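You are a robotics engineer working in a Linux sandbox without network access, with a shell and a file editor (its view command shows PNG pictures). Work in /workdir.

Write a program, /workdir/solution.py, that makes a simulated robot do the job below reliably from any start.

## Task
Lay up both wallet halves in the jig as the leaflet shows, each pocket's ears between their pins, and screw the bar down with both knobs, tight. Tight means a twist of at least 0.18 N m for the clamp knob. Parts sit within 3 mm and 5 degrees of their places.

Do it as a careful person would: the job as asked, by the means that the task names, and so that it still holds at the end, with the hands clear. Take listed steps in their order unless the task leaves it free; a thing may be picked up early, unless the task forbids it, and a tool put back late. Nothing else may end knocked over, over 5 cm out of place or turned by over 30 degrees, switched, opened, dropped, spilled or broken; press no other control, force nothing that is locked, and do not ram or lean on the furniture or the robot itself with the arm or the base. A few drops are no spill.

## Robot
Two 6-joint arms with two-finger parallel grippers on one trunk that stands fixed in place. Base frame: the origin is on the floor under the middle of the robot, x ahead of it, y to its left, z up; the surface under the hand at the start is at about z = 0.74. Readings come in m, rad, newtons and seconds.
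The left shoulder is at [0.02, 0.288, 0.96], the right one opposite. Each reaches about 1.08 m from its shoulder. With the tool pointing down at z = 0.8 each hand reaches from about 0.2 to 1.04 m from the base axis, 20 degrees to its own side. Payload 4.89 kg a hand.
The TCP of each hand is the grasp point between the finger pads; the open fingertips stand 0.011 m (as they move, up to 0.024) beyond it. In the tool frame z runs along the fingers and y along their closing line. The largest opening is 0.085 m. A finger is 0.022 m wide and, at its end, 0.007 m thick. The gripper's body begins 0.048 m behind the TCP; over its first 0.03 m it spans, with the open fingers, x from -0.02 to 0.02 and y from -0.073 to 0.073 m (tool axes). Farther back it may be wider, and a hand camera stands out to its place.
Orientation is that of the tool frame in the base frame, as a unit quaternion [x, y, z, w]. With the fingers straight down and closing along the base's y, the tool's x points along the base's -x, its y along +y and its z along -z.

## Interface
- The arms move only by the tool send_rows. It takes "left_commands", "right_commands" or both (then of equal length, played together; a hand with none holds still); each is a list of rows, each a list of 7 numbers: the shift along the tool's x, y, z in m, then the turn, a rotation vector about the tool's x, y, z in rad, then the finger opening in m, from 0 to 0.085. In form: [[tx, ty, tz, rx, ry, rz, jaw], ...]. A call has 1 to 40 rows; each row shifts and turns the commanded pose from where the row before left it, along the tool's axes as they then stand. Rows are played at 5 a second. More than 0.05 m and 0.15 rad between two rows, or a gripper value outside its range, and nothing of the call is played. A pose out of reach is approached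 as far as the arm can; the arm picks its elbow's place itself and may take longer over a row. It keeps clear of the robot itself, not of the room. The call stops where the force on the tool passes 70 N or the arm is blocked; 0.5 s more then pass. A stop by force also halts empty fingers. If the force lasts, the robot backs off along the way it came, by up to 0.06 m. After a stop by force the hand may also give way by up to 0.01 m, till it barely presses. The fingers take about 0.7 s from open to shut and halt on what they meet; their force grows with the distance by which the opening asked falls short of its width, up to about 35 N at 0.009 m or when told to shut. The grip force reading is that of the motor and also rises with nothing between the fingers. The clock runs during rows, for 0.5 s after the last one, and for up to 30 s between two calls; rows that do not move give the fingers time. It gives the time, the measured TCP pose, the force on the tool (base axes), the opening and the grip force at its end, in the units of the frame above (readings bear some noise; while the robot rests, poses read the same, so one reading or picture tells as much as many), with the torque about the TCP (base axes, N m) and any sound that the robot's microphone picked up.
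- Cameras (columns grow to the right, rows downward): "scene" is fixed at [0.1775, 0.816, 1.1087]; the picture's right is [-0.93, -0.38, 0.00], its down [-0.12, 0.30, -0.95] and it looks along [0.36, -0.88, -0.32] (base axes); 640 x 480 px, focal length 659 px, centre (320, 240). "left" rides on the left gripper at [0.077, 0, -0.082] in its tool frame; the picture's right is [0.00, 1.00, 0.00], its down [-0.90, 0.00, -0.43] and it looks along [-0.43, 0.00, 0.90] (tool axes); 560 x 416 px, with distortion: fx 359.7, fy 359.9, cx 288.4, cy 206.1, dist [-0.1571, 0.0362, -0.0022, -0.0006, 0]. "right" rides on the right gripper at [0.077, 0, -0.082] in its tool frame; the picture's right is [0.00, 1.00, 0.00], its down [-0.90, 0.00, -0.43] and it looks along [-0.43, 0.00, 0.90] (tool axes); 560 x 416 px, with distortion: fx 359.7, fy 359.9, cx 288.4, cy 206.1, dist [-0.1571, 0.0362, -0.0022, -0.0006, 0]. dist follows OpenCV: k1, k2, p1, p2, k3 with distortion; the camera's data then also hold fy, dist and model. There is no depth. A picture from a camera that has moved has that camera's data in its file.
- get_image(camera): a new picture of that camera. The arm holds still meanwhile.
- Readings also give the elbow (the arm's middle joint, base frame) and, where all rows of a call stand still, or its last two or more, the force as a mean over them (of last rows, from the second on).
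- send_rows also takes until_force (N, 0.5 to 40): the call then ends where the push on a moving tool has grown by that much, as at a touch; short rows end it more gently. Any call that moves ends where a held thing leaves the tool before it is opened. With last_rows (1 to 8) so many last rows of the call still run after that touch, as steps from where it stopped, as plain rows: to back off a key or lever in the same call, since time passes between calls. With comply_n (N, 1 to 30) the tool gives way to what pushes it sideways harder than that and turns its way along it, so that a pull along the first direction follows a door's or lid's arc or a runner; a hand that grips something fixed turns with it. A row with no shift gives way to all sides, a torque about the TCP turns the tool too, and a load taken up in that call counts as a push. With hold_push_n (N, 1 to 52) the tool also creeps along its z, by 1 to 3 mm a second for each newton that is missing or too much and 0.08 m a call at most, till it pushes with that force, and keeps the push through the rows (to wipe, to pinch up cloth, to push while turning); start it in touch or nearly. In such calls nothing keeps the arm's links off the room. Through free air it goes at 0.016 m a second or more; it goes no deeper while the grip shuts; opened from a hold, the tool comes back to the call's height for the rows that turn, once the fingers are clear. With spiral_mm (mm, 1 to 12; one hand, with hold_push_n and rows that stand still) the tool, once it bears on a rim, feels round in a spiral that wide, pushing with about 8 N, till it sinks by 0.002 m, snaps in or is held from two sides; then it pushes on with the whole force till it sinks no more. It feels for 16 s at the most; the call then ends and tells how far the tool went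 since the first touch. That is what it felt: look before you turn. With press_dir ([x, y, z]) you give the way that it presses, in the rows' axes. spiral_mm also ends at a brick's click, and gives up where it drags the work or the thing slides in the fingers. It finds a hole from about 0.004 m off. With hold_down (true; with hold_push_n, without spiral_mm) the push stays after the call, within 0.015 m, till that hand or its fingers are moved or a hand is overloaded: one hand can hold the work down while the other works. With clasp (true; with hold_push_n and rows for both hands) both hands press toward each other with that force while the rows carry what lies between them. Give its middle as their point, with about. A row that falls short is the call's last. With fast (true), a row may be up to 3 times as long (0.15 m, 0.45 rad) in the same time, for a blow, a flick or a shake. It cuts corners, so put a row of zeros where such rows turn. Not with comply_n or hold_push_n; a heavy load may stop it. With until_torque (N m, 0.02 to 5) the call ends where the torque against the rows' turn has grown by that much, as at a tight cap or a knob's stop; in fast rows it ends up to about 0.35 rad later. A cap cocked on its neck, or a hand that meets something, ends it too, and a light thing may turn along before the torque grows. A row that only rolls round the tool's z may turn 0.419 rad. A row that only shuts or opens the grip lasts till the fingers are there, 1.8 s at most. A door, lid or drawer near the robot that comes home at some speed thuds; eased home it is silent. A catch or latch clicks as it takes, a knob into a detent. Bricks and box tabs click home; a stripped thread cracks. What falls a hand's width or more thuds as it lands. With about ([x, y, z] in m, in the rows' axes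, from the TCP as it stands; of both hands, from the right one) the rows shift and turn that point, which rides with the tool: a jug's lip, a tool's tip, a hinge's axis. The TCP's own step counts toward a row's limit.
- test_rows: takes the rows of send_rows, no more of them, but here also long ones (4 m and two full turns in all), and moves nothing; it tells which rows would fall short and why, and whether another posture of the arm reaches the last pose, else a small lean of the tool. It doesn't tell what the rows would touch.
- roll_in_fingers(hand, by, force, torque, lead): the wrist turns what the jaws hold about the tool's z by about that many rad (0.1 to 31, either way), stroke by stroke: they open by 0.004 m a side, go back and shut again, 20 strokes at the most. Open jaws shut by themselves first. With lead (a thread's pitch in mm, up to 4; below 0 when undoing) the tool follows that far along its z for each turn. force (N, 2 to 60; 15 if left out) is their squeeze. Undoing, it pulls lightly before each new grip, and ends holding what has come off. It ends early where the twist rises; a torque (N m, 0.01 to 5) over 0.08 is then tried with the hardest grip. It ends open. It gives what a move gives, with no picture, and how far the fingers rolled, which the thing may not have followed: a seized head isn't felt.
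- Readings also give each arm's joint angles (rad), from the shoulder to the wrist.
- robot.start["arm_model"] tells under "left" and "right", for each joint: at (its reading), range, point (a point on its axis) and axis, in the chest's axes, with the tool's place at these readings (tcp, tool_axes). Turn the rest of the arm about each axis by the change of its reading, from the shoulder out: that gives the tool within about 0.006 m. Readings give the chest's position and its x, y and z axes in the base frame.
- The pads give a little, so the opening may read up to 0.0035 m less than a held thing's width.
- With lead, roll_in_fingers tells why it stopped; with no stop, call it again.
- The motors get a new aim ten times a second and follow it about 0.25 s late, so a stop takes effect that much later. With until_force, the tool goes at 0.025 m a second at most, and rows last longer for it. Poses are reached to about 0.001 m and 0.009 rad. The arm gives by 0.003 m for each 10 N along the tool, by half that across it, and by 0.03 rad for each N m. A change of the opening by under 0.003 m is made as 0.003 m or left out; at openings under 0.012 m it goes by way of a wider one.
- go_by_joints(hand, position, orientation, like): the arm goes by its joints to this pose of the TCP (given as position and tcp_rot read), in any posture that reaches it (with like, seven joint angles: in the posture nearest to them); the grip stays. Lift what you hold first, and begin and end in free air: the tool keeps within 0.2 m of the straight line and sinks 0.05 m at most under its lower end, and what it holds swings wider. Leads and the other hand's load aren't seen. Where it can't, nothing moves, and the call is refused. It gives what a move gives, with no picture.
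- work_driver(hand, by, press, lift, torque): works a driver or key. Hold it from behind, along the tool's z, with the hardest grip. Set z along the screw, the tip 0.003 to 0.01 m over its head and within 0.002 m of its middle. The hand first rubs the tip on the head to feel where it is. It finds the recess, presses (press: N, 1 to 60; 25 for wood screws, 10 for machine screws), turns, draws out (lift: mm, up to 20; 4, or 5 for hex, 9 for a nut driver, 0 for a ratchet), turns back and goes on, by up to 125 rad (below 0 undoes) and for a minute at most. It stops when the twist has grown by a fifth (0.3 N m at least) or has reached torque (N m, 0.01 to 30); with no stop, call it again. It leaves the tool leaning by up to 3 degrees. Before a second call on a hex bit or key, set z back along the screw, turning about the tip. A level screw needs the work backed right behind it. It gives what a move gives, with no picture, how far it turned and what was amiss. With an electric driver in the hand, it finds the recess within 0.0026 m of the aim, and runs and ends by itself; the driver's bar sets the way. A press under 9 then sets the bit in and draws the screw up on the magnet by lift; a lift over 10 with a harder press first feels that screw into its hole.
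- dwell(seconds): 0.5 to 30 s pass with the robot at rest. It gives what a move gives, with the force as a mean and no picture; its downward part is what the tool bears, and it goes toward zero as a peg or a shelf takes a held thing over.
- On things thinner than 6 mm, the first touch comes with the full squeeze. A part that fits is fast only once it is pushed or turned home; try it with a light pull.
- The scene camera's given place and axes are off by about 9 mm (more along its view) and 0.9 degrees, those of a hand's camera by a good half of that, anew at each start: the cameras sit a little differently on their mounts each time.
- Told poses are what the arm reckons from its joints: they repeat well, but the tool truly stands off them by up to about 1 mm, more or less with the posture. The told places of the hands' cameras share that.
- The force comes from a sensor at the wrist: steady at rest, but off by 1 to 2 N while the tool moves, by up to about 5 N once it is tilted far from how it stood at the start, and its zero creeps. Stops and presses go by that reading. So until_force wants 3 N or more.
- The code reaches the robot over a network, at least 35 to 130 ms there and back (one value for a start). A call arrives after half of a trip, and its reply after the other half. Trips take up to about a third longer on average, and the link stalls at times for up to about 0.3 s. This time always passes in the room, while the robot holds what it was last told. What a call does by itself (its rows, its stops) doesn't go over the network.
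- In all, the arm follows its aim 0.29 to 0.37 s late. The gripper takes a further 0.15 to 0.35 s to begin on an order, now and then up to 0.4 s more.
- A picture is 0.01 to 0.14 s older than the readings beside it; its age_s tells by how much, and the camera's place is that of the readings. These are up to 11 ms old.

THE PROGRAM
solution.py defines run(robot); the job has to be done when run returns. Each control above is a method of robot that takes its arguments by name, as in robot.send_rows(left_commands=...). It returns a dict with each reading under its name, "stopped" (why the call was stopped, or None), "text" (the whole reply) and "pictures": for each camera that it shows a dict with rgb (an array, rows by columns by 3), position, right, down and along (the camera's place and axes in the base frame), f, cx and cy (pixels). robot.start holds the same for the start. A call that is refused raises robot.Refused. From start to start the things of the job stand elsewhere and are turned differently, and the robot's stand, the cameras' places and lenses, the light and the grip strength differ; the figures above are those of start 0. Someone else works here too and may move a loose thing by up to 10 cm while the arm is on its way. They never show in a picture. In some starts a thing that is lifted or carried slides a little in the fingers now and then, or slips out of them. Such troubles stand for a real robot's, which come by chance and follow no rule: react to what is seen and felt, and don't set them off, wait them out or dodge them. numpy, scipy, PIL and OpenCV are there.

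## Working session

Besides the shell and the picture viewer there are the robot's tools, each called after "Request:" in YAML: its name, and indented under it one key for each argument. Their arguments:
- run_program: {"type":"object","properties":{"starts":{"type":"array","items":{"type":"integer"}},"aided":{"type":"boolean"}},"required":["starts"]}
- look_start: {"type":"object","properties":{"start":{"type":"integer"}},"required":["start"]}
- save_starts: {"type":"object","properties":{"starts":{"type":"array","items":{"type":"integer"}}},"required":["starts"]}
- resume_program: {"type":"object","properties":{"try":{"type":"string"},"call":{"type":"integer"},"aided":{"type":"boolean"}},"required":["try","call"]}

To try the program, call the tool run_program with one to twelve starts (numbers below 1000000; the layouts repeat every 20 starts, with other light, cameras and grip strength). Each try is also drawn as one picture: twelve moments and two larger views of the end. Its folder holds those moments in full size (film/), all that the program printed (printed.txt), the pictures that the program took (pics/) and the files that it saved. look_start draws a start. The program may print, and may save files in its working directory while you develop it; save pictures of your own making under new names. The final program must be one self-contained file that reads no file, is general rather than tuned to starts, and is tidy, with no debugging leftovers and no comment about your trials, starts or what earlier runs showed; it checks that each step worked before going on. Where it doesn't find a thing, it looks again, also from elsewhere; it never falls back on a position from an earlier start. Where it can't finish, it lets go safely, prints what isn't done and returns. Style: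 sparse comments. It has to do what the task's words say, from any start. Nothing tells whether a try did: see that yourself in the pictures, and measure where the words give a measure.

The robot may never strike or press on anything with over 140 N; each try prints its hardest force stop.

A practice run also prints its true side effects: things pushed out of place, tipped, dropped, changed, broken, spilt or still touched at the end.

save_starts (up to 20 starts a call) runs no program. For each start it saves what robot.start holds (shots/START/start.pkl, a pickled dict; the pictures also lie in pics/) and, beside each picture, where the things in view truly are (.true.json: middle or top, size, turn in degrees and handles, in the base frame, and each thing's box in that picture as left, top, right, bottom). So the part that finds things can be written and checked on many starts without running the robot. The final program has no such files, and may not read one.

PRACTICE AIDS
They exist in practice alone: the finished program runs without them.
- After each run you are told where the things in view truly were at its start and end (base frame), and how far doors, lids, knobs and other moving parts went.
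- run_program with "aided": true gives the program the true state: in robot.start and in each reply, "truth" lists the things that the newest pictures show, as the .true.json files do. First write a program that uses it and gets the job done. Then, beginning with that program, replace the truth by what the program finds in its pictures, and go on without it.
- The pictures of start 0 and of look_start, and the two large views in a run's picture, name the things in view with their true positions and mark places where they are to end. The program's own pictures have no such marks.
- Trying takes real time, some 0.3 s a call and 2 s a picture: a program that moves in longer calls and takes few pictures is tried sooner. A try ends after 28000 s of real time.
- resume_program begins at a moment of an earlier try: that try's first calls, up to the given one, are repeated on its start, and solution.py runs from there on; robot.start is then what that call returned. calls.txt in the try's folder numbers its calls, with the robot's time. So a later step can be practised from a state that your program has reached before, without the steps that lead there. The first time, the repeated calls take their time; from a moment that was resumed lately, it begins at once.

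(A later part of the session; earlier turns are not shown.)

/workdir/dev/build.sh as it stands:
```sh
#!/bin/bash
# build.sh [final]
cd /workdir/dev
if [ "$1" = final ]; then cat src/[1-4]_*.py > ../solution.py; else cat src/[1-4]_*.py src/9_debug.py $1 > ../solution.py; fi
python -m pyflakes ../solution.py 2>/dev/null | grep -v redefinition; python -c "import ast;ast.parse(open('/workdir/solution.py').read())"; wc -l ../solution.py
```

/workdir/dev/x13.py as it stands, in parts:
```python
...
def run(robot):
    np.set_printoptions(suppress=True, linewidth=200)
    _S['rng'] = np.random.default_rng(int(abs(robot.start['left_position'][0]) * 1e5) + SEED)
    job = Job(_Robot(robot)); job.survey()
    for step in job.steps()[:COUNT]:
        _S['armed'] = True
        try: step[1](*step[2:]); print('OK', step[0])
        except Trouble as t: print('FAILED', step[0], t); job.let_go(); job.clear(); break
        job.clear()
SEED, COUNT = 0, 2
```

Request:
run_program:
  starts: [200,201,204,207,208,210,211,213]
  aided: true

```text
start 200: the program ran to its end; ended at 234 s after 117 calls; force stops 0; side effects: none; picture: runs/048_start200/film.png
truly, at the start (base frame, m): wallet jig middle [0.625, -0.08, 0.77], turned -90.0 degrees; black lining middle [0.612, 0.331, 0.759], turned -93.0 degrees; tan skived pocket middle [0.473, 0.236, 0.759], turned -93.0 degrees; natural skived pocket middle [0.468, 0.134, 0.759], turned -93.0 degrees; tan skived pocket middle [0.478, 0.338, 0.759], turned -93.0 degrees; red tooled pocket middle [0.587, 0.23, 0.759], turned -93.0 degrees; black lining middle [0.606, -0.492, 0.759], turned -93.0 degrees; tan skived pocket middle [0.472, -0.486, 0.759], turned -93.0 degrees; natural skived pocket middle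 [0.482, -0.282, 0.759], turned -93.0 degrees; tan skived pocket middle [0.477, -0.384, 0.759], turned -93.0 degrees; red tooled pocket middle [0.591, -0.39, 0.759], turned -93.0 degrees; clamp bar middle [0.716, -0.396, 0.757], turned -93.0 degrees; clamp knob middle [0.582, 0.128, 0.757], turned -93.0 degrees; clamp knob middle [0.596, -0.288, 0.757], turned -93.0 degrees; parts board middle [0.579, -0.389, 0.749], turned -93.0 degrees; parts board middle [0.575, 0.231, 0.749], turned -93.0 degrees
truly, at the end (base frame, m): wallet jig middle [0.625, -0.08, 0.77], turned -90.0 degrees; black lining middle [0.627, -0.024, 0.768], turned -90.0 degrees; tan skived pocket middle [0.473, 0.236, 0.759], turned -93.0 degrees; natural skived pocket middle [0.468, 0.134, 0.759], turned -93.0 degrees; tan skived pocket middle [0.478, 0.338, 0.759], turned -93.0 degrees; red tooled pocket middle [0.587, 0.23, 0.759], turned -93.0 degrees; black lining middle [0.628, -0.136, 0.768], turned -90.0 degrees; tan skived pocket middle [0.472, -0.486, 0.759], turned -93.0 degrees; natural skived pocket middle [0.482, -0.282, 0.759], turned -93.0 degrees; tan skived pocket middle [0.477, -0.384, 0.759], turned -93.0 degrees; red tooled pocket middle [0.591, -0.39, 0.759], turned -93.0 degrees; clamp bar middle [0.716, -0.396, 0.757], turned -93.0 degrees; clamp knob middle [0.582, 0.128, 0.757], turned -93.0 degrees; clamp knob middle [0.596, -0.288, 0.757], turned -93.0 degrees; parts board middle [0.575, 0.231, 0.749], turned -93.0 degrees; parts board middle [0.579, -0.389, 0.749], turned -93.0 degrees
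DROP lining [ 2.8  4.6 -0.2]; 43 dropped
draw_in; OK left layer 1 (lining)
DROP lining [-3.  -3.1  1. ]; 89 dropped
OK right layer 1 (lining)

start 201: the program ran to its end; ended at 240 s after 119 calls; force stops 0; side effects: none; picture: runs/048_start201/film.png
truly, at the start (base frame, m): wallet jig middle [0.525, 0.02, 0.77], turned -90.0 degrees; black lining middle [0.511, 0.459, 0.759], turned -85.0 degrees; tan skived pocket middle [0.386, 0.346, 0.759], turned -85.0 degrees; natural skived pocket middle [0.394, 0.245, 0.759], turned -85.0 degrees; tan skived pocket middle [0.377, 0.448, 0.759], turned -85.0 degrees; red tooled pocket middle [0.499, 0.356, 0.759], turned -85.0 degrees; black lining middle [0.51, -0.383, 0.759], turned -89.0 degrees; tan skived pocket middle [0.376, -0.386, 0.759], turned -89.0 degrees; natural skived pocket middle [0.371, -0.182, 0.759], turned -89.0 degrees; tan skived pocket middle [0.373, -0.284, 0.759], turned -89.0 degrees; red tooled pocket middle [0.487, -0.281, 0.759], turned -89.0 degrees; clamp bar middle [0.613, -0.279, 0.757], turned -89.0 degrees; clamp knob middle [0.508, 0.254, 0.757], turned -85.0 degrees; clamp knob middle [0.485, -0.179, 0.757], turned -89.0 degrees; parts board middle [0.475, -0.282, 0.749], turned -89.0 degrees; parts board middle [0.487, 0.355, 0.749], turned -85.0 degrees
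truly, at the end (base frame, m): wallet jig middle [0.525, 0.02, 0.77], turned -90.0 degrees; black lining middle [0.527, 0.076, 0.768], turned -90.0 degrees; tan skived pocket middle [0.386, 0.346, 0.759], turned -85.0 degrees; natural skived pocket middle [0.394, 0.245, 0.759], turned -85.0 degrees; tan skived pocket middle [0.377, 0.448, 0.759], turned -85.0 degrees; red tooled pocket middle [0.499, 0.356, 0.759], turned -85.0 degrees; black lining middle [0.527, -0.036, 0.768], turned -90.0 degrees; tan skived pocket middle [0.376, -0.386, 0.759], turned -89.0 degrees; natural skived pocket middle [0.371, -0.182, 0.759], turned -89.0 degrees; tan skived pocket middle [0.373, -0.284, 0.759], turned -89.0 degrees; red tooled pocket middle [0.487, -0.281, 0.759], turned -89.0 degrees; clamp bar middle [0.613, -0.279, 0.757], turned -89.0 degrees; clamp knob middle [0.508, 0.254, 0.757], turned -85.0 degrees; clamp knob middle [0.485, -0.179, 0.757], turned -89.0 degrees; parts board middle [0.475, -0.282, 0.749], turned -89.0 degrees; parts board middle [0.487, 0.355, 0.749], turned -85.0 degrees
DROP lining [1.7 0.7 2.4]; 43 dropped
draw_in; OK left layer 1 (lining)
DROP lining [ 5.7 -1.1 -3.2]; 89 dropped
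OK right layer 1 (lining)

start 204: the program ran to its end; ended at 271 s after 137 calls; force stops 0; side effects: none; picture: runs/048_start204/film.png
truly, at the start (base frame, m): wallet jig middle [0.675, 0.02, 0.77], turned -90.0 degrees; black lining middle [0.677, 0.438, 0.759], turned -94.0 degrees; tan skived pocket middle [0.536, 0.346, 0.759], turned -94.0 degrees; natural skived pocket middle [0.529, 0.244, 0.759], turned -94.0 degrees; tan skived pocket middle [0.544, 0.447, 0.759], turned -94.0 degrees; red tooled pocket middle [0.65, 0.337, 0.759], turned -94.0 degrees; black lining middle [0.657, -0.389, 0.759], turned -93.0 degrees; tan skived pocket middle [0.523, -0.382, 0.759], turned -93.0 degrees; natural skived pocket middle [0.533, -0.178, 0.759], turned -93.0 degrees; tan skived pocket middle [0.528, -0.28, 0.759], turned -93.0 degrees; red tooled pocket middle [0.642, -0.286, 0.759], turned -93.0 degrees; clamp bar middle [0.768, -0.292, 0.757], turned -93.0 degrees; clamp knob middle [0.643, 0.236, 0.757], turned -94.0 degrees; clamp knob middle [0.647, -0.184, 0.757], turned -93.0 degrees; parts board middle [0.63, -0.285, 0.749], turned -93.0 degrees; parts board middle [0.638, 0.338, 0.749], turned -94.0 degrees
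truly, at the end (base frame, m): wallet jig middle [0.674, 0.02, 0.77], turned -90.0 degrees; black lining middle [0.676, 0.076, 0.768], turned -90.0 degrees; tan skived pocket middle [0.536, 0.346, 0.759], turned -94.0 degrees; natural skived pocket middle [0.529, 0.244, 0.759], turned -94.0 degrees; tan skived pocket middle [0.544, 0.447, 0.759], turned -94.0 degrees; red tooled pocket middle [0.65, 0.337, 0.759], turned -94.0 degrees; black lining middle [0.676, -0.036, 0.768], turned -90.0 degrees; tan skived pocket middle [0.523, -0.382, 0.759], turned -93.0 degrees; natural skived pocket middle [0.533, -0.178, 0.759], turned -93.0 degrees; tan skived pocket middle [0.528, -0.28, 0.759], turned -93.0 degrees; red tooled pocket middle [0.642, -0.286, 0.759], turned -93.0 degrees; clamp bar middle [0.768, -0.292, 0.757], turned -93.0 degrees; clamp knob middle [0.643, 0.236, 0.757], turned -94.0 degrees; clamp knob middle [0.647, -0.184, 0.757], turned -93.0 degrees; parts board middle [0.63, -0.285, 0.749], turned -93.0 degrees; parts board middle [0.638, 0.338, 0.749], turned -94.0 degrees
DROP lining [ 4.3  1.4 -3.2]; 43 dropped
draw_in; OK left layer 1 (lining)
DROP lining [ 4.  -3.6 -0.8]; 109 dropped
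OK right layer 1 (lining)

start 207: the program ran to its end; ended at 299 s after 142 calls; force stops 0; side effects: none; picture: runs/048_start207/film.png
truly, at the start (base frame, m): wallet jig middle [0.71, -0.084, 0.77], turned 1.0 degrees; black lining middle [0.711, 0.393, 0.759], turned -91.0 degrees; tan skived pocket middle [0.576, 0.293, 0.759], turned -91.0 degrees; natural skived pocket middle [0.575, 0.191, 0.759], turned -91.0 degrees; tan skived pocket middle [0.577, 0.395, 0.759], turned -91.0 degrees; red tooled pocket middle [0.69, 0.292, 0.759], turned -91.0 degrees; black lining middle [0.732, -0.437, 0.759], turned -90.0 degrees; tan skived pocket middle [0.598, -0.437, 0.759], turned -90.0 degrees; natural skived pocket middle [0.598, -0.233, 0.759], turned -90.0 degrees; tan skived pocket middle [0.598, -0.335, 0.759], turned -90.0 degrees; red tooled pocket middle [0.712, -0.335, 0.759], turned -90.0 degrees; clamp bar middle [0.838, -0.335, 0.757], turned -90.0 degrees; clamp knob middle [0.689, 0.19, 0.757], turned -91.0 degrees; clamp knob middle [0.712, -0.233, 0.757], turned -90.0 degrees; parts board middle [0.678, 0.292, 0.749], turned -91.0 degrees; parts board middle [0.7, -0.335, 0.749], turned -90.0 degrees
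truly, at the end (base frame, m): wallet jig middle [0.71, -0.084, 0.77], turned 1.0 degrees; black lining middle [0.654, -0.083, 0.768], turned 1.0 degrees; tan skived pocket middle [0.576, 0.293, 0.759], turned -91.0 degrees; natural skived pocket middle [0.575, 0.191, 0.759], turned -91.0 degrees; tan skived pocket middle [0.577, 0.395, 0.759], turned -91.0 degrees; red tooled pocket middle [0.69, 0.292, 0.759], turned -91.0 degrees; black lining middle [0.766, -0.081, 0.768], turned 1.0 degrees; tan skived pocket middle [0.598, -0.437, 0.759], turned -90.0 degrees; natural skived pocket middle [0.598, -0.233, 0.759], turned -90.0 degrees; tan skived pocket middle [0.598, -0.335, 0.759], turned -90.0 degrees; red tooled pocket middle [0.712, -0.335, 0.759], turned -90.0 degrees; clamp bar middle [0.838, -0.335, 0.757], turned -90.0 degrees; clamp knob middle [0.689, 0.19, 0.757], turned -91.0 degrees; clamp knob middle [0.712, -0.233, 0.757], turned -90.0 degrees; parts board middle [0.678, 0.292, 0.749], turned -91.0 degrees; parts board middle [0.7, -0.335, 0.749], turned -90.0 degrees
DROP lining [ 5.3  7.3 -0.7]; 44 dropped
draw_in; OK left layer 1 (lining)
DROP lining [-1.2  9.6 -0.4]; 110 dropped
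draw_in; OK right layer 1 (lining)

start 208: the program ran to its end; ended at 295 s after 143 calls; force stops 0; side effects: none; picture: runs/048_start208/film.png
truly, at the start (base frame, m): wallet jig middle [0.725, 0.02, 0.77], turned -90.0 degrees; black lining middle [0.716, 0.435, 0.759], turned -93.0 degrees; tan skived pocket middle [0.576, 0.341, 0.759], turned -93.0 degrees; natural skived pocket middle [0.57, 0.24, 0.759], turned -93.0 degrees; tan skived pocket middle [0.582, 0.443, 0.759], turned -93.0 degrees; red tooled pocket middle [0.69, 0.335, 0.759], turned -93.0 degrees; black lining middle [0.711, -0.396, 0.759], turned -89.0 degrees; tan skived pocket middle [0.577, -0.398, 0.759], turned -89.0 degrees; natural skived pocket middle [0.574, -0.194, 0.759], turned -89.0 degrees; tan skived pocket middle [0.575, -0.296, 0.759], turned -89.0 degrees; red tooled pocket middle [0.689, -0.294, 0.759], turned -89.0 degrees; clamp bar middle [0.815, -0.292, 0.757], turned -89.0 degrees; clamp knob middle [0.684, 0.233, 0.757], turned -93.0 degrees; clamp knob middle [0.688, -0.192, 0.757], turned -89.0 degrees; parts board middle [0.677, -0.294, 0.749], turned -89.0 degrees; parts board middle [0.678, 0.335, 0.749], turned -93.0 degrees
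truly, at the end (base frame, m): wallet jig middle [0.725, 0.02, 0.77], turned -90.0 degrees; black lining middle [0.727, 0.076, 0.768], turned -90.0 degrees; tan skived pocket middle [0.576, 0.341, 0.759], turned -93.0 degrees; natural skived pocket middle [0.57, 0.24, 0.759], turned -93.0 degrees; tan skived pocket middle [0.582, 0.443, 0.759], turned -93.0 degrees; red tooled pocket middle [0.69, 0.335, 0.759], turned -93.0 degrees; black lining middle [0.727, -0.036, 0.768], turned -90.0 degrees; tan skived pocket middle [0.577, -0.398, 0.759], turned -89.0 degrees; natural skived pocket middle [0.574, -0.194, 0.759], turned -89.0 degrees; tan skived pocket middle [0.575, -0.296, 0.759], turned -89.0 degrees; red tooled pocket middle [0.689, -0.294, 0.759], turned -89.0 degrees; clamp bar middle [0.815, -0.292, 0.757], turned -89.0 degrees; clamp knob middle [0.684, 0.233, 0.757], turned -93.0 degrees; clamp knob middle [0.688, -0.192, 0.757], turned -89.0 degrees; parts board middle [0.677, -0.294, 0.749], turned -89.0 degrees; parts board middle [0.678, 0.335, 0.749], turned -93.0 degrees
DROP lining [ 6.9  7.6 -2.9]; 43 dropped
draw_in; OK left layer 1 (lining)
DROP lining [-2.1  4.6 -2.9]; 111 dropped
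draw_in; OK right layer 1 (lining)

start 210: the program ran to its end; ended at 245 s after 121 calls; force stops 0; side effects: none; picture: runs/048_start210/film.png
truly, at the start (base frame, m): wallet jig middle [0.575, 0.02, 0.77], turned -90.0 degrees; black lining middle [0.568, 0.433, 0.759], turned -89.0 degrees; tan skived pocket middle [0.436, 0.329, 0.759], turned -89.0 degrees; natural skived pocket middle [0.437, 0.227, 0.759], turned -89.0 degrees; tan skived pocket middle [0.434, 0.431, 0.759], turned -89.0 degrees; red tooled pocket middle [0.55, 0.33, 0.759], turned -89.0 degrees; black lining middle [0.569, -0.412, 0.759], turned -86.0 degrees; tan skived pocket middle [0.436, -0.422, 0.759], turned -86.0 degrees; natural skived pocket middle [0.42, -0.218, 0.759], turned -86.0 degrees; tan skived pocket middle [0.428, -0.32, 0.759], turned -86.0 degrees; red tooled pocket middle [0.542, -0.312, 0.759], turned -86.0 degrees; clamp bar middle [0.667, -0.302, 0.757], turned -86.0 degrees; clamp knob middle [0.551, 0.228, 0.757], turned -89.0 degrees; clamp knob middle [0.521, -0.204, 0.757], turned 119.0 degrees; parts board middle [0.53, -0.312, 0.749], turned -86.0 degrees; parts board middle [0.538, 0.33, 0.749], turned -89.0 degrees
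truly, at the end (base frame, m): wallet jig middle [0.575, 0.02, 0.77], turned -90.0 degrees; black lining middle [0.578, 0.076, 0.768], turned -90.0 degrees; tan skived pocket middle [0.436, 0.329, 0.759], turned -89.0 degrees; natural skived pocket middle [0.437, 0.227, 0.759], turned -89.0 degrees; tan skived pocket middle [0.434, 0.431, 0.759], turned -89.0 degrees; red tooled pocket middle [0.55, 0.33, 0.759], turned -89.0 degrees; black lining middle [0.578, -0.036, 0.768], turned -90.0 degrees; tan skived pocket middle [0.436, -0.422, 0.759], turned -86.0 degrees; natural skived pocket middle [0.42, -0.218, 0.759], turned -86.0 degrees; tan skived pocket middle [0.428, -0.32, 0.759], turned -86.0 degrees; red tooled pocket middle [0.542, -0.312, 0.759], turned -86.0 degrees; clamp bar middle [0.667, -0.302, 0.757], turned -86.0 degrees; clamp knob middle [0.551, 0.228, 0.757], turned -89.0 degrees; clamp knob middle [0.521, -0.204, 0.757], turned 119.0 degrees; parts board middle [0.53, -0.312, 0.749], turned -86.0 degrees; parts board middle [0.538, 0.33, 0.749], turned -89.0 degrees
DROP lining [-2.3 -7.3  2.4]; 43 dropped
draw_in; OK left layer 1 (lining)
DROP lining [ 2.8  8.6 -2.7]; 89 dropped
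draw_in; OK right layer 1 (lining)

start 211: the program ran to its end; ended at 209 s after 97 calls; force stops 0; side effects: none; picture: runs/048_start211/film.png
truly, at the start (base frame, m): wallet jig middle [0.725, 0.02, 0.77], turned -90.0 degrees; black lining middle [0.73, 0.419, 0.759], turned -90.0 degrees; tan skived pocket middle [0.596, 0.318, 0.759], turned -90.0 degrees; natural skived pocket middle [0.595, 0.216, 0.759], turned -90.0 degrees; tan skived pocket middle [0.596, 0.42, 0.759], turned -90.0 degrees; red tooled pocket middle [0.71, 0.317, 0.759], turned -90.0 degrees; black lining middle [0.7, -0.404, 0.759], turned -92.0 degrees; tan skived pocket middle [0.566, -0.399, 0.759], turned -92.0 degrees; natural skived pocket middle [0.574, -0.195, 0.759], turned -92.0 degrees; tan skived pocket middle [0.57, -0.297, 0.759], turned -92.0 degrees; red tooled pocket middle [0.684, -0.301, 0.759], turned -92.0 degrees; clamp bar middle [0.81, -0.306, 0.757], turned -92.0 degrees; clamp knob middle [0.709, 0.215, 0.757], turned -90.0 degrees; clamp knob middle [0.688, -0.199, 0.757], turned -92.0 degrees; parts board middle [0.698, 0.317, 0.749], turned -90.0 degrees; parts board middle [0.672, -0.301, 0.749], turned -92.0 degrees
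truly, at the end (base frame, m): wallet jig middle [0.725, 0.02, 0.77], turned -90.0 degrees; black lining middle [0.727, 0.076, 0.768], turned -90.0 degrees; tan skived pocket middle [0.596, 0.318, 0.759], turned -90.0 degrees; natural skived pocket middle [0.595, 0.216, 0.759], turned -90.0 degrees; tan skived pocket middle [0.596, 0.42, 0.759], turned -90.0 degrees; red tooled pocket middle [0.71, 0.317, 0.759], turned -90.0 degrees; black lining middle [0.727, -0.036, 0.768], turned -90.0 degrees; tan skived pocket middle [0.566, -0.399, 0.759], turned -92.0 degrees; natural skived pocket middle [0.574, -0.195, 0.759], turned -92.0 degrees; tan skived pocket middle [0.57, -0.297, 0.759], turned -92.0 degrees; red tooled pocket middle [0.684, -0.301, 0.759], turned -92.0 degrees; clamp bar middle [0.81, -0.306, 0.757], turned -92.0 degrees; clamp knob middle [0.709, 0.215, 0.757], turned -90.0 degrees; clamp knob middle [0.688, -0.199, 0.757], turned -92.0 degrees; parts board middle [0.672, -0.301, 0.749], turned -92.0 degrees; parts board middle [0.698, 0.317, 0.749], turned -90.0 degrees
DROP lining [-4.2 -9.3  0.1]; 43 dropped
draw_in; OK left layer 1 (lining)
DROP lining [-0.7 -3.   1.1]; 89 dropped
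OK right layer 1 (lining)

start 213: the program ran to its end; ended at 194 s after 93 calls; force stops 0; side effects: none; picture: runs/048_start213/film.png
truly, at the start (base frame, m): wallet jig middle [0.575, 0.02, 0.77], turned -90.0 degrees; black lining middle [0.566, 0.419, 0.759], turned -90.0 degrees; tan skived pocket middle [0.432, 0.317, 0.759], turned -90.0 degrees; natural skived pocket middle [0.431, 0.215, 0.759], turned -90.0 degrees; tan skived pocket middle [0.432, 0.419, 0.759], turned -90.0 degrees; red tooled pocket middle [0.546, 0.317, 0.759], turned -90.0 degrees; black lining middle [0.578, -0.392, 0.759], turned -91.0 degrees; tan skived pocket middle [0.444, -0.39, 0.759], turned -91.0 degrees; natural skived pocket middle [0.447, -0.186, 0.759], turned -91.0 degrees; tan skived pocket middle [0.446, -0.288, 0.759], turned -91.0 degrees; red tooled pocket middle [0.56, -0.289, 0.759], turned -91.0 degrees; clamp bar middle [0.686, -0.291, 0.757], turned -91.0 degrees; clamp knob middle [0.545, 0.215, 0.757], turned -90.0 degrees; clamp knob middle [0.561, -0.187, 0.757], turned -91.0 degrees; parts board middle [0.534, 0.317, 0.749], turned -90.0 degrees; parts board middle [0.548, -0.289, 0.749], turned -91.0 degrees
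truly, at the end (base frame, m): wallet jig middle [0.575, 0.02, 0.77], turned -90.0 degrees; black lining middle [0.577, 0.076, 0.768], turned -90.0 degrees; tan skived pocket middle [0.432, 0.317, 0.759], turned -90.0 degrees; natural skived pocket middle [0.431, 0.215, 0.759], turned -90.0 degrees; tan skived pocket middle [0.432, 0.419, 0.759], turned -90.0 degrees; red tooled pocket middle [0.546, 0.317, 0.759], turned -90.0 degrees; black lining middle [0.577, -0.036, 0.768], turned -90.0 degrees; tan skived pocket middle [0.444, -0.39, 0.759], turned -91.0 degrees; natural skived pocket middle [0.447, -0.186, 0.759], turned -91.0 degrees; tan skived pocket middle [0.446, -0.288, 0.759], turned -91.0 degrees; red tooled pocket middle [0.56, -0.289, 0.759], turned -91.0 degrees; clamp bar middle [0.686, -0.291, 0.757], turned -91.0 degrees; clamp knob middle [0.545, 0.215, 0.757], turned -90.0 degrees; clamp knob middle [0.561, -0.187, 0.757], turned -91.0 degrees; parts board middle [0.534, 0.317, 0.749], turned -90.0 degrees; parts board middle [0.548, -0.289, 0.749], turned -91.0 degrees
DROP lining [-5.5  2.2 -0.8]; 43 dropped
OK left layer 1 (lining)
DROP lining [-1.7 -4.6  0.9]; 85 dropped
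OK right layer 1 (lining)
```

```bash
cd /workdir/dev && cp -r src src_v6 && sed -e "s/_S\['armed'\] = True/_S['armed'] = step[3] is not LINING_PART/" -e "s/SEED, COUNT = 0, 2/SEED, COUNT = 1, 10/" x13.py > x14.py && ./build.sh x14.py
```

```text
1069 ../solution.py
```

Request:
run_program:
  starts: [200,203,207,211]
  aided: true

```text
start 200: the program ran to its end; ended at 435 s after 218 calls; force stops 0; side effects: none; picture: runs/049_start200/film.png
truly, at the start (base frame, m): wallet jig middle [0.625, -0.08, 0.77], turned -90.0 degrees; black lining middle [0.612, 0.331, 0.759], turned -93.0 degrees; tan skived pocket middle [0.473, 0.236, 0.759], turned -93.0 degrees; natural skived pocket middle [0.468, 0.134, 0.759], turned -93.0 degrees; tan skived pocket middle [0.478, 0.338, 0.759], turned -93.0 degrees; red tooled pocket middle [0.587, 0.23, 0.759], turned -93.0 degrees; black lining middle [0.606, -0.492, 0.759], turned -93.0 degrees; tan skived pocket middle [0.472, -0.486, 0.759], turned -93.0 degrees; natural skived pocket middle [0.482, -0.282, 0.759], turned -93.0 degrees; tan skived pocket middle [0.477, -0.384, 0.759], turned -93.0 degrees; red tooled pocket middle [0.591, -0.39, 0.759], turned -93.0 degrees; clamp bar middle [0.716, -0.396, 0.757], turned -93.0 degrees; clamp knob middle [0.582, 0.128, 0.757], turned -93.0 degrees; clamp knob middle [0.596, -0.288, 0.757], turned -93.0 degrees; parts board middle [0.579, -0.389, 0.749], turned -93.0 degrees; parts board middle [0.575, 0.231, 0.749], turned -93.0 degrees
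truly, at the end (base frame, m): wallet jig middle [0.625, -0.08, 0.77], turned -90.0 degrees; black lining middle [0.627, -0.024, 0.768], turned -90.0 degrees; tan skived pocket middle [0.636, -0.023, 0.769], turned -90.0 degrees; natural skived pocket middle [0.623, -0.015, 0.776], turned -88.0 degrees; tan skived pocket middle [0.478, 0.338, 0.759], turned -93.0 degrees; red tooled pocket middle [0.587, 0.23, 0.759], turned -93.0 degrees; black lining middle [0.627, -0.136, 0.768], turned -90.0 degrees; tan skived pocket middle [0.636, -0.135, 0.769], turned -90.0 degrees; natural skived pocket middle [0.482, -0.282, 0.759], turned -93.0 degrees; tan skived pocket middle [0.477, -0.384, 0.759], turned -93.0 degrees; red tooled pocket middle [0.591, -0.39, 0.759], turned -93.0 degrees; clamp bar middle [0.716, -0.396, 0.757], turned -93.0 degrees; clamp knob middle [0.582, 0.128, 0.757], turned -93.0 degrees; clamp knob middle [0.596, -0.288, 0.757], turned -93.0 degrees; parts board middle [0.575, 0.231, 0.749], turned -93.0 degrees; parts board middle [0.579, -0.389, 0.749], turned -93.0 degrees
OK left layer 1 (lining)
OK right layer 1 (lining)
DROP tan pocket [-2.4  1.9  2.5]; 87 dropped
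OK left layer 2 (tan pocket)
DROP tan pocket [ 5.9 -0.1 -0.2]; 109 dropped
OK right layer 2 (tan pocket)
DROP natural pocket [-0.1 10.8 -0.1]; 151 dropped
163 the fingers met something beside the natural pocket
174 the fingers met something beside the natural pocket
185 the fingers met something beside the natural pocket
196 the fingers met something beside the natural pocket
207 the fingers met something beside the natural pocket
FAILED left layer 3 (natural pocket) the fingers met something beside the natural pocket

start 203: the program ran to its end; ended at 314 s after 156 calls; force stops 0; side effects: none; picture: runs/049_start203/film.png
truly, at the start (base frame, m): wallet jig middle [0.725, 0.02, 0.77], turned -90.0 degrees; black lining middle [0.715, 0.447, 0.759], turned -88.0 degrees; tan skived pocket middle [0.584, 0.341, 0.759], turned -88.0 degrees; natural skived pocket middle [0.587, 0.239, 0.759], turned -88.0 degrees; tan skived pocket middle [0.581, 0.443, 0.759], turned -88.0 degrees; red tooled pocket middle [0.698, 0.344, 0.759], turned -88.0 degrees; black lining middle [0.704, -0.405, 0.759], turned -93.0 degrees; tan skived pocket middle [0.571, -0.399, 0.759], turned -93.0 degrees; natural skived pocket middle [0.58, -0.195, 0.759], turned -93.0 degrees; tan skived pocket middle [0.575, -0.297, 0.759], turned -93.0 degrees; red tooled pocket middle [0.689, -0.302, 0.759], turned -93.0 degrees; clamp bar middle [0.815, -0.308, 0.757], turned -93.0 degrees; clamp knob middle [0.701, 0.243, 0.757], turned -88.0 degrees; clamp knob middle [0.694, -0.2, 0.757], turned -93.0 degrees; parts board middle [0.677, -0.302, 0.749], turned -93.0 degrees; parts board middle [0.686, 0.344, 0.749], turned -88.0 degrees
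truly, at the end (base frame, m): wallet jig middle [0.725, 0.018, 0.77], turned -91.0 degrees; black lining middle [0.727, 0.074, 0.768], turned -91.0 degrees; tan skived pocket middle [0.737, 0.069, 0.775], turned -96.0 degrees; natural skived pocket middle [0.587, 0.239, 0.759], turned -88.0 degrees; tan skived pocket middle [0.581, 0.443, 0.759], turned -88.0 degrees; red tooled pocket middle [0.698, 0.344, 0.759], turned -88.0 degrees; black lining middle [0.727, -0.038, 0.768], turned -90.0 degrees; tan skived pocket middle [0.571, -0.399, 0.759], turned -93.0 degrees; natural skived pocket middle [0.58, -0.195, 0.759], turned -93.0 degrees; tan skived pocket middle [0.575, -0.297, 0.759], turned -93.0 degrees; red tooled pocket middle [0.689, -0.302, 0.759], turned -93.0 degrees; clamp bar middle [0.815, -0.308, 0.757], turned -93.0 degrees; clamp knob middle [0.701, 0.243, 0.757], turned -88.0 degrees; clamp knob middle [0.694, -0.2, 0.757], turned -93.0 degrees; parts board middle [0.677, -0.302, 0.749], turned -93.0 degrees; parts board middle [0.686, 0.344, 0.749], turned -88.0 degrees
OK left layer 1 (lining)
OK right layer 1 (lining)
DROP tan pocket [-1.2 -4.2 -1.4]; 89 dropped
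101 the fingers met something beside the tan pocket
112 the fingers met something beside the tan pocket
123 the fingers met something beside the tan pocket
134 the fingers met something beside the tan pocket
145 the fingers met something beside the tan pocket
FAILED left layer 2 (tan pocket) the fingers met something beside the tan pocket

start 207: the program ran to its end; ended at 622 s after 286 calls; force stops 0; side effects: none; picture: runs/049_start207/film.png
truly, at the start (base frame, m): wallet jig middle [0.71, -0.084, 0.77], turned 1.0 degrees; black lining middle [0.711, 0.393, 0.759], turned -91.0 degrees; tan skived pocket middle [0.576, 0.293, 0.759], turned -91.0 degrees; natural skived pocket middle [0.575, 0.191, 0.759], turned -91.0 degrees; tan skived pocket middle [0.577, 0.395, 0.759], turned -91.0 degrees; red tooled pocket middle [0.69, 0.292, 0.759], turned -91.0 degrees; black lining middle [0.732, -0.437, 0.759], turned -90.0 degrees; tan skived pocket middle [0.598, -0.437, 0.759], turned -90.0 degrees; natural skived pocket middle [0.598, -0.233, 0.759], turned -90.0 degrees; tan skived pocket middle [0.598, -0.335, 0.759], turned -90.0 degrees; red tooled pocket middle [0.712, -0.335, 0.759], turned -90.0 degrees; clamp bar middle [0.838, -0.335, 0.757], turned -90.0 degrees; clamp knob middle [0.689, 0.19, 0.757], turned -91.0 degrees; clamp knob middle [0.712, -0.233, 0.757], turned -90.0 degrees; parts board middle [0.678, 0.292, 0.749], turned -91.0 degrees; parts board middle [0.7, -0.335, 0.749], turned -90.0 degrees
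truly, at the end (base frame, m): wallet jig middle [0.71, -0.084, 0.77], turned 1.0 degrees; black lining middle [0.654, -0.083, 0.768], turned 0.0 degrees; tan skived pocket middle [0.654, -0.073, 0.769], turned 0.0 degrees; natural skived pocket middle [0.655, -0.087, 0.771], turned 1.0 degrees; tan skived pocket middle [0.654, -0.102, 0.776], turned -10.0 degrees; red tooled pocket middle [0.69, 0.292, 0.759], turned -91.0 degrees; black lining middle [0.766, -0.081, 0.768], turned 1.0 degrees; tan skived pocket middle [0.598, -0.437, 0.759], turned -90.0 degrees; natural skived pocket middle [0.766, -0.086, 0.771], turned 1.0 degrees; tan skived pocket middle [0.766, -0.072, 0.769], turned 0.0 degrees; red tooled pocket middle [0.712, -0.335, 0.759], turned -90.0 degrees; clamp bar middle [0.838, -0.335, 0.757], turned -90.0 degrees; clamp knob middle [0.689, 0.19, 0.757], turned -91.0 degrees; clamp knob middle [0.712, -0.233, 0.757], turned -90.0 degrees; parts board middle [0.678, 0.292, 0.749], turned -91.0 degrees; parts board middle [0.7, -0.335, 0.749], turned -90.0 degrees
OK left layer 1 (lining)
OK right layer 1 (lining)
DROP tan pocket [-3.6 -3.7  0.8]; 88 dropped
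OK left layer 2 (tan pocket)
DROP tan pocket [ 5.1 -0.5 -1.4]; 110 dropped
OK right layer 2 (tan pocket)
DROP natural pocket [-1.9 -5.5  0.8]; 152 dropped
OK left layer 3 (natural pocket)
DROP natural pocket [ 1.9 -0.8 -2.3]; 174 dropped
OK right layer 3 (natural pocket)
DROP tan pocket [-5.  -2.8 -2.6]; 216 dropped
229 the tan pocket has moved
241 the tan pocket has moved
252 the fingers met something beside the tan pocket
263 the fingers met something beside the tan pocket
275 the tan pocket has moved
FAILED left layer 4 (tan pocket) the tan pocket has moved

start 211: the program ran to its end; ended at 797 s after 431 calls; force stops 0; side effects: none; picture: runs/049_start211/film.png
truly, at the start (base frame, m): wallet jig middle [0.725, 0.02, 0.77], turned -90.0 degrees; black lining middle [0.73, 0.419, 0.759], turned -90.0 degrees; tan skived pocket middle [0.596, 0.318, 0.759], turned -90.0 degrees; natural skived pocket middle [0.595, 0.216, 0.759], turned -90.0 degrees; tan skived pocket middle [0.596, 0.42, 0.759], turned -90.0 degrees; red tooled pocket middle [0.71, 0.317, 0.759], turned -90.0 degrees; black lining middle [0.7, -0.404, 0.759], turned -92.0 degrees; tan skived pocket middle [0.566, -0.399, 0.759], turned -92.0 degrees; natural skived pocket middle [0.574, -0.195, 0.759], turned -92.0 degrees; tan skived pocket middle [0.57, -0.297, 0.759], turned -92.0 degrees; red tooled pocket middle [0.684, -0.301, 0.759], turned -92.0 degrees; clamp bar middle [0.81, -0.306, 0.757], turned -92.0 degrees; clamp knob middle [0.709, 0.215, 0.757], turned -90.0 degrees; clamp knob middle [0.688, -0.199, 0.757], turned -92.0 degrees; parts board middle [0.698, 0.317, 0.749], turned -90.0 degrees; parts board middle [0.672, -0.301, 0.749],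 turned -92.0 degrees
truly, at the end (base frame, m): wallet jig middle [0.725, 0.022, 0.77], turned -90.0 degrees; black lining middle [0.726, 0.078, 0.768], turned -89.0 degrees; tan skived pocket middle [0.707, 0.078, 0.773], turned -89.0 degrees; natural skived pocket middle [0.721, 0.079, 0.771], turned -90.0 degrees; tan skived pocket middle [0.735, 0.077, 0.769], turned -89.0 degrees; red tooled pocket middle [0.697, 0.077, 0.774], turned -89.0 degrees; black lining middle [0.727, -0.034, 0.768], turned -90.0 degrees; tan skived pocket middle [0.708, -0.034, 0.772], turned -90.0 degrees; natural skived pocket middle [0.721, -0.034, 0.771], turned -90.0 degrees; tan skived pocket middle [0.736, -0.034, 0.769], turned -90.0 degrees; red tooled pocket middle [0.698, -0.034, 0.774], turned -90.0 degrees; clamp bar middle [0.81, -0.306, 0.757], turned -92.0 degrees; clamp knob middle [0.709, 0.215, 0.757], turned -90.0 degrees; clamp knob middle [0.688, -0.199, 0.757], turned -92.0 degrees; parts board middle [0.672, -0.301, 0.749], turned -92.0 degrees; parts board middle [0.698, 0.317, 0.749], turned -90.0 degrees
OK left layer 1 (lining)
OK right layer 1 (lining)
DROP tan pocket [-4.  -6.2  3. ]; 87 dropped
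OK left layer 2 (tan pocket)
DROP tan pocket [-1.2 -3.6  0.4]; 129 dropped
OK right layer 2 (tan pocket)
DROP natural pocket [ 3.6 -1.1 -1.8]; 171 dropped
OK left layer 3 (natural pocket)
DROP natural pocket [-1.3 -1.5 -2.1]; 213 dropped
OK right layer 3 (natural pocket)
DROP tan pocket [ 4.3 -0.1 -1.7]; 235 dropped
OK left layer 4 (tan pocket)
DROP tan pocket [-0.9  5.7 -2. ]; 277 dropped
OK right layer 4 (tan pocket)
DROP red pocket [ 9.7 12.6  1.4]; 319 dropped
336 the left hand did not get there (out of reach)
351 the left hand did not get there (out of reach)
362 the red pocket has moved
OK left layer 5 (red pocket)
DROP red pocket [ 3.3 -3.3  1.9]; 403 dropped
OK right layer 5 (red pocket)
```

```bash
cd /workdir/runs && for s in 200 203 207 211; do echo "== $s"; grep -E "DROP|INSPECT|DRAW_IN|TROUBLE|ROBOT|fit take" 049_start$s/log.txt | sed -e 's/ROBOT send_rows//' -e "s/the force on the tool changed by as much as was asked; the commanded pose now lies on the row's line, as far along as the tool got/touch/" | grep -v "True_" | grep -v "TROUBLE dropped" | awk '/DROP/{on=1} on' | grep -v "fit take.* 758.0" | cut -c1-170 | head -34; done
```

```text
== 200
[85 170s] DROP tan pocket [-2.4  1.9  2.5]
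[107 217s] DROP tan pocket [ 5.9 -0.1 -0.2]
[119 239s] INSPECT right tan pocket (array([   7.1,   -0.6,    6. ,    7.9, -137.4,   -3.5]), np.False_)
[122 244s]   fit take (643.7 -137.7 774.6|y0.02 p-7.87 r0.47) q0.99/111 inhand (-34.1 -0.3 -7.7|y-0.18 p-0.11 r-0.22)   TRUE err [-0.4 -1.7  0.4] yaw -90.0 tilt 8
[149 288s] DROP natural pocket [-0.1 10.8 -0.1]
[161 310s] INSPECT left natural pocket (array([  0.9,   9.5,   5.4, 186.8, -43. ,  24.4]), np.False_)
[163 315s]    ["stopped in row 7 (left hand): touch"] [0.6572, -0.0158, 0.7994] [-0.3, 0.9, 1.0] 0.0832
[163 315s] TROUBLE the fingers met something beside the natural pocket
[172 333s] INSPECT left natural pocket (array([  0.9,   9.5,   5.4, 187.5, -41.7,  24.7]), np.False_)
[174 339s]    ["stopped in row 7 (left hand): touch"] [0.6574, -0.015, 0.7993] [-0.8, 0.3, 1.4] 0.0832
[174 339s] TROUBLE the fingers met something beside the natural pocket
[183 357s] INSPECT left natural pocket (array([  0.9,   9.5,   5.6, 186.6, -40. ,  23.9]), np.False_)
[185 363s]    ["stopped in row 7 (left hand): touch"] [0.6574, -0.0152, 0.7989] [-0.8, -0.1, 1.3] 0.0832
[185 363s] TROUBLE the fingers met something beside the natural pocket
[194 381s] INSPECT left natural pocket (array([  0.9,   9.5,   5.4, 185.1, -43. ,  23.8]), np.False_)
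[196 386s]    ["stopped in row 7 (left hand): touch"] [0.6574, -0.016, 0.7988] [-0.7, 0.5, 1.6] 0.0832
[196 386s] TROUBLE the fingers met something beside the natural pocket
[205 405s] INSPECT left natural pocket (array([  0.9,   9.5,   5.4, 188.1, -43.5,  24.7]), np.False_)
[207 410s]    ["stopped in row 7 (left hand): touch"] [0.6573, -0.0149, 0.7989] [0.3, -0.2, 2.1] 0.0832
[207 410s] TROUBLE the fingers met something beside the natural pocket
[216 429s] INSPECT left natural pocket (array([  1. ,   9.5,   5.4, 186.5, -43.9,  24.2]), np.False_)
== 203
[87 172s] DROP tan pocket [-1.2 -4.2 -1.4]
[99 193s] INSPECT left tan pocket (array([   0.7,   -5.1,    5.4, -176.8,  -35.5,  -82.9]), np.False_)
[101 198s]    ["stopped in row 8 (left hand): touch"] [0.771, 0.0703, 0.7924] [-0.5, 2.7, -1.1] 0.084
[101 198s] TROUBLE the fingers met something beside the tan pocket
[110 216s] INSPECT left tan pocket (array([   0.7,   -5.1,    5.3, -174.7,  -36.8,  -82.4]), np.False_)
[112 222s]    ["stopped in row 8 (left hand): touch"] [0.7705, 0.0691, 0.7914] [-0.2, 1.6, -0.8] 0.084
[112 222s] TROUBLE the fingers met something beside the tan pocket
[121 239s] INSPECT left tan pocket (array([   0.5,   -4.9,    5.7, -189.9,  -32.4,  -84.8]), np.False_)
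[123 245s]    ["stopped in row 8 (left hand): touch"] [0.7707, 0.0688, 0.7911] [0.7, 1.4, -2.6] 0.0836
[123 245s] TROUBLE the fingers met something beside the tan pocket
[132 262s] INSPECT left tan pocket (array([   0.5,   -5.1,    5.5, -190.5,  -33.9,  -84.5]), np.False_)
[134 268s]    ["stopped in row 7 (left hand): touch"] [0.7714, 0.0672, 0.7969] [0.2, 0.4, -0.4] 0.0836
[134 268s] TROUBLE the fingers met something beside the tan pocket
[143 286s] INSPECT left tan pocket (array([   0.4,   -5.1,    5.5, -182.3,  -35.7,  -85. ]), np.False_)
[145 291s]    ["stopped in row 7 (left hand): touch"] [0.7711, 0.067, 0.7962] [0.4, -0.2, -0.5] 0.0836
[145 291s] TROUBLE the fingers met something beside the tan pocket
[154 308s] INSPECT left tan pocket (array([   0.5,   -5.1,    5.4, -177.1,  -34.1,  -83.6]), np.False_)
== 207
[86 183s] DROP tan pocket [-3.6 -3.7  0.8]
[108 235s] DROP tan pocket [ 5.1 -0.5 -1.4]
[120 261s] INSPECT right tan pocket (array([   4.5,   -1.1,    5.8,   -4.7, -139. ,  -22.5]), np.False_)
[123 267s]   fit take (767.2 -67.1 774.3|y88.99 p-7.96 r-0.17) q0.88/97 inhand (-33.9 0.2 -8.1|y-0.24 p-0.05 r0.27)   TRUE err [ 0.2 -0.2  0.1] yaw -1.0 tilt 8
[150 314s] DROP natural pocket [-1.9 -5.5  0.8]
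[172 365s] DROP natural pocket [ 1.9 -0.8 -2.3]
[184 392s] INSPECT right natural pocket (array([   3.9,    3. ,    4.9,   24.2, -140.1,   18.9]), np.False_)
[187 399s]   fit take (763.2 -81.8 775.1|y91.29 p-8.04 r1.32) q0.95/108 inhand (-34.1 -0.3 -7.5|y0.21 p-0.07 r0.03)   TRUE err [ 0.2  0.1 -0.2] yaw 2.0 tilt 8
[214 448s] DROP tan pocket [-5.  -2.8 -2.6]
[226 474s] INSPECT left tan pocket (array([  -0.6,   -0.2,    2.7, -131.4,  -32.1, -179. ]), np.False_)
[229 480s]   fit take (648.9 -102.5 782.7|y81.94 p-6.66 r-25.10) q0.78/84 inhand (-33.9 1.4 0.1|y0.75 p-4.33 r-17.80)   TRUE err [-1.5 -0.6 -1.6] yaw -12.0 tilt 30
[229 480s] TROUBLE the tan pocket has moved
[238 503s] INSPECT left tan pocket (array([  -0.9,   -0.3,    2.8, -129.7,  -33.2, -175.1]), np.False_)
[241 508s]   fit take (648.9 -102.6 782.7|y81.89 p-6.41 r-25.61) q0.92/101 inhand (-34.0 1.3 0.3|y0.38 p-4.17 r-18.42)   TRUE err [-1.5 -0.7  0.5] yaw -12.0 tilt 28
[241 508s] TROUBLE the tan pocket has moved
[250 531s] INSPECT left tan pocket (array([  -1.2,   -0.4,    3. , -129.4,  -28.5, -175.6]), np.False_)
[252 537s]    ["stopped in row 9 (left hand): touch"] [0.6575, -0.0686, 0.7887] [-1.3, 0.4, -0.9] 0.0832
[252 537s] TROUBLE the fingers met something beside the tan pocket
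[261 560s] INSPECT left tan pocket (array([  -1. ,   -0.3,    2.7, -124.2,  -34.7, -173.9]), np.False_)
[263 565s]    ["stopped in row 9 (left hand): touch"] [0.6576, -0.0692, 0.7879] [-0.5, -0.2, -0.6] 0.0828
[263 565s] TROUBLE the fingers met something beside the tan pocket
[272 587s] INSPECT left tan pocket (array([  -1.1,    0.1,    2.6, -122.4,  -33.2, -170.9]), np.False_)
[275 592s]   fit take (650.3 -102.7 779.5|y81.20 p-4.91 r-19.02) q0.92/107 inhand (-33.9 0.4 -3.0|y-0.01 p-2.23 r-12.49)   TRUE err [-2.  -0.7  0.3] yaw -11.0 tilt 20
[275 592s] TROUBLE the tan pocket has moved
[284 616s] INSPECT left tan pocket (array([  -1.2,    0.1,    2.6, -124. ,  -33.8, -174.7]), np.False_)
== 211
[85 174s] DROP tan pocket [-4.  -6.2  3. ]
[97 196s] INSPECT left tan pocket (array([ -1.5,  -1.3,   4.4, 175.8, -18.6,  36.4]), np.False_)
[100 202s]   fit take (735.1 74.3 773.1|y2.05 p-1.26 r10.05) q0.98/109 inhand (-34.5 -0.2 -8.1|y0.19 p-0.02 r-0.07)   TRUE err [ 0.1 -0.9 -0.2] yaw -88.0 tilt 10
[127 248s] DROP tan pocket [-1.2 -3.6  0.4]
[139 270s] INSPECT right tan pocket (array([   2.3,   -3.2,    6.4,  -29.4, -136.8,   -6.5]), np.False_)
[142 275s]   fit take (738.8 -37.7 775.0|y-0.33 p-7.85 r-1.65) q0.99/109 inhand (-34.3 -0.1 -8.2|y-0.11 p0.06 r0.07)   TRUE err [-0.3  1.3 -0.2] yaw -90.0 tilt 8
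[169 320s] DROP natural pocket [ 3.6 -1.1 -1.8]
[181 342s] INSPECT left natural pocket (array([   4.1,   -0.8,    4.5,   -1.2, -127.7,  -25. ]), np.False_)
[184 347s]   fit take (726.6 74.7 774.7|y-1.46 p-7.32 r0.02) q0.98/107 inhand (-33.8 0.4 -7.9|y-0.17 p-0.05 r0.11)   TRUE err [ 0.5 -0.3  0.5] yaw -91.0 tilt 8
[206 382s]   fit take (574.2 -193.3 757.4|y-2.30 p0.19 r-0.73) q0.92/104 inhand (-34.6 0.5 -9.0|y-0.21 p0.15 r-0.71)   TRUE err [ 0.2  1.7 -0.8] yaw -92.0 tilt 0
[211 392s] DROP natural pocket [-1.3 -1.5 -2.1]
[233 437s] DROP tan pocket [ 4.3 -0.1 -1.7]
[245 459s] INSPECT left tan pocket (array([   4. ,   -0.2,    3. ,    8.8, -113.6,  -31.9]), np.False_)
[248 464s]   fit take (712.6 75.4 774.9|y-1.83 p-6.50 r0.60) q0.93/101 inhand (-34.1 0.1 -8.7|y-0.17 p0.03 r-0.04)   TRUE err [ 0.5 -0.7 -0.3] yaw -92.0 tilt 6
[275 511s] DROP tan pocket [-0.9  5.7 -2. ]
[287 533s] INSPECT right tan pocket (array([ -1.5,   3.3,   3. , 151.7, -23.8,  10.9]), np.False_)
[290 539s]   fit take (706.9 -30.8 774.8|y0.61 p-1.42 r8.68) q0.98/107 inhand (-33.9 0.7 -8.1|y0.11 p-0.13 r0.14)   TRUE err [-0.1  2.1 -0.4] yaw -89.0 tilt 8
[317 584s] DROP red pocket [ 9.7 12.6  1.4]
[329 606s] INSPECT left red pocket None
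[336 622s] TROUBLE the left hand did not get there (out of reach)
[344 639s] INSPECT left red pocket None
[351 654s] TROUBLE the left hand did not get there (out of reach)
[359 671s] INSPECT left red pocket (array([ 10. ,   5. ,   3.4, 108.5, -26.5,  55.2]), np.False_)
[362 677s]   fit take (709.3 78.4 782.3|y1.64 p-4.69 r18.87) q0.66/80 inhand (-29.3 -2.7 -2.8|y-1.58 p-3.36 r12.67)   TRUE err [ 0.2  0.1 -2. ] yaw -86.0 tilt 25
[362 677s] TROUBLE the red pocket has moved
[371 696s] INSPECT left red pocket (array([ 10.7,  -1.7,   2.4, 101.4, -37.4,  74.8]), np.False_)
[374 702s]   fit take (709.0 75.1 775.8|y4.24 p-2.35 r5.72) q0.89/107 inhand (-29.2 -0.1 -8.2|y-0.43 p-0.01 r0.24)   TRUE err [-0.  -1.  -0.4] yaw -85.0 tilt 6
[401 747s] DROP red pocket [ 3.3 -3.3  1.9]
[413 769s] INSPECT right red pocket (array([ 3.2, -2.2,  6.8, -3.8, -3.6,  8.5]), np.False_)
[416 775s]   fit take (701.3 -35.0 780.2|y0.80 p-0.21 r-0.22) q0.87/104 inhand (-30.5 -0.4 -8.3|y-0.11 p-0.02 r0.23)   TRUE err [-0.7  1.  -0. ] yaw -89.0 tilt 0
```

```bash
cd /workdir/runs && for d in $(grep -lE "left the tool|slipped out|not in the fingers" */log.txt | cut -d/ -f1); do if ! grep -q DROP $d/log.txt; then echo "== $d"; grep -E "FIND|left the tool|slipped out|not in the fingers" $d/log.txt | grep -B1 -E "left the tool|slipped out|not in the fingers" | grep -v TROUBLE.*did.not | cut -c1-60,125-220 | head -8; fi; done; ls -d */ | wc -l; ls */log.txt | wc -l
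```

```text
== 026_start85
[121 247s] FIND left natural pocket (369.8 239.1 758.0|y-3.5tilt 0
[125 254s] TROUBLE the natural pocket is not in the fingers
[133 277s] FIND left natural pocket (369.1 235.1 758.0|y-4.1tilt 0
[137 284s] TROUBLE the natural pocket is not in the fingers
[145 306s] FIND left natural pocket (368.9 231.0 758.0|y-4.6tilt 0
[149 314s] TROUBLE the natural pocket is not in the fingers
[157 336s] FIND left natural pocket (368.4 226.7 758.0|y-4.0tilt 0
[161 343s] TROUBLE the natural pocket is not in the fingers
== 026_start88
[255 460s] FIND right clamp bar (814.0 -292.6 749.0|y90.81 pt 0
[260 469s]   ROBOT send_rows ['stopped in row 9 (right hand)asured one'] [0.8151, -0.3467, 0.8584] [-0.5, -0.2, 0.2] 0.0147
[260 469s] TROUBLE the clamp bar is not in the fingers
== 040_start205
[33 80s] FIND left lining (516.6 434.9 758.0|y-3.50 p0.00 r-
[38 90s]   ROBOT send_rows ['stopped in row 10 (left hand): ured one'] [0.4943, 0.4371, 0.8524] [0.7, -0.5, 0.1] 0.0488
[38 90s] TROUBLE the lining is not in the fingers
== 043_start218
[33 80s] FIND left lining (728.4 440.4 758.0|y-3.35 p-0.00 r
[39 95s]   ROBOT send_rows ['stopped in row 23 (left hand): ured one'] [0.706, 0.0776, 0.8528] [0.4, 0.8, -0.4] 0.0509
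141
72
```

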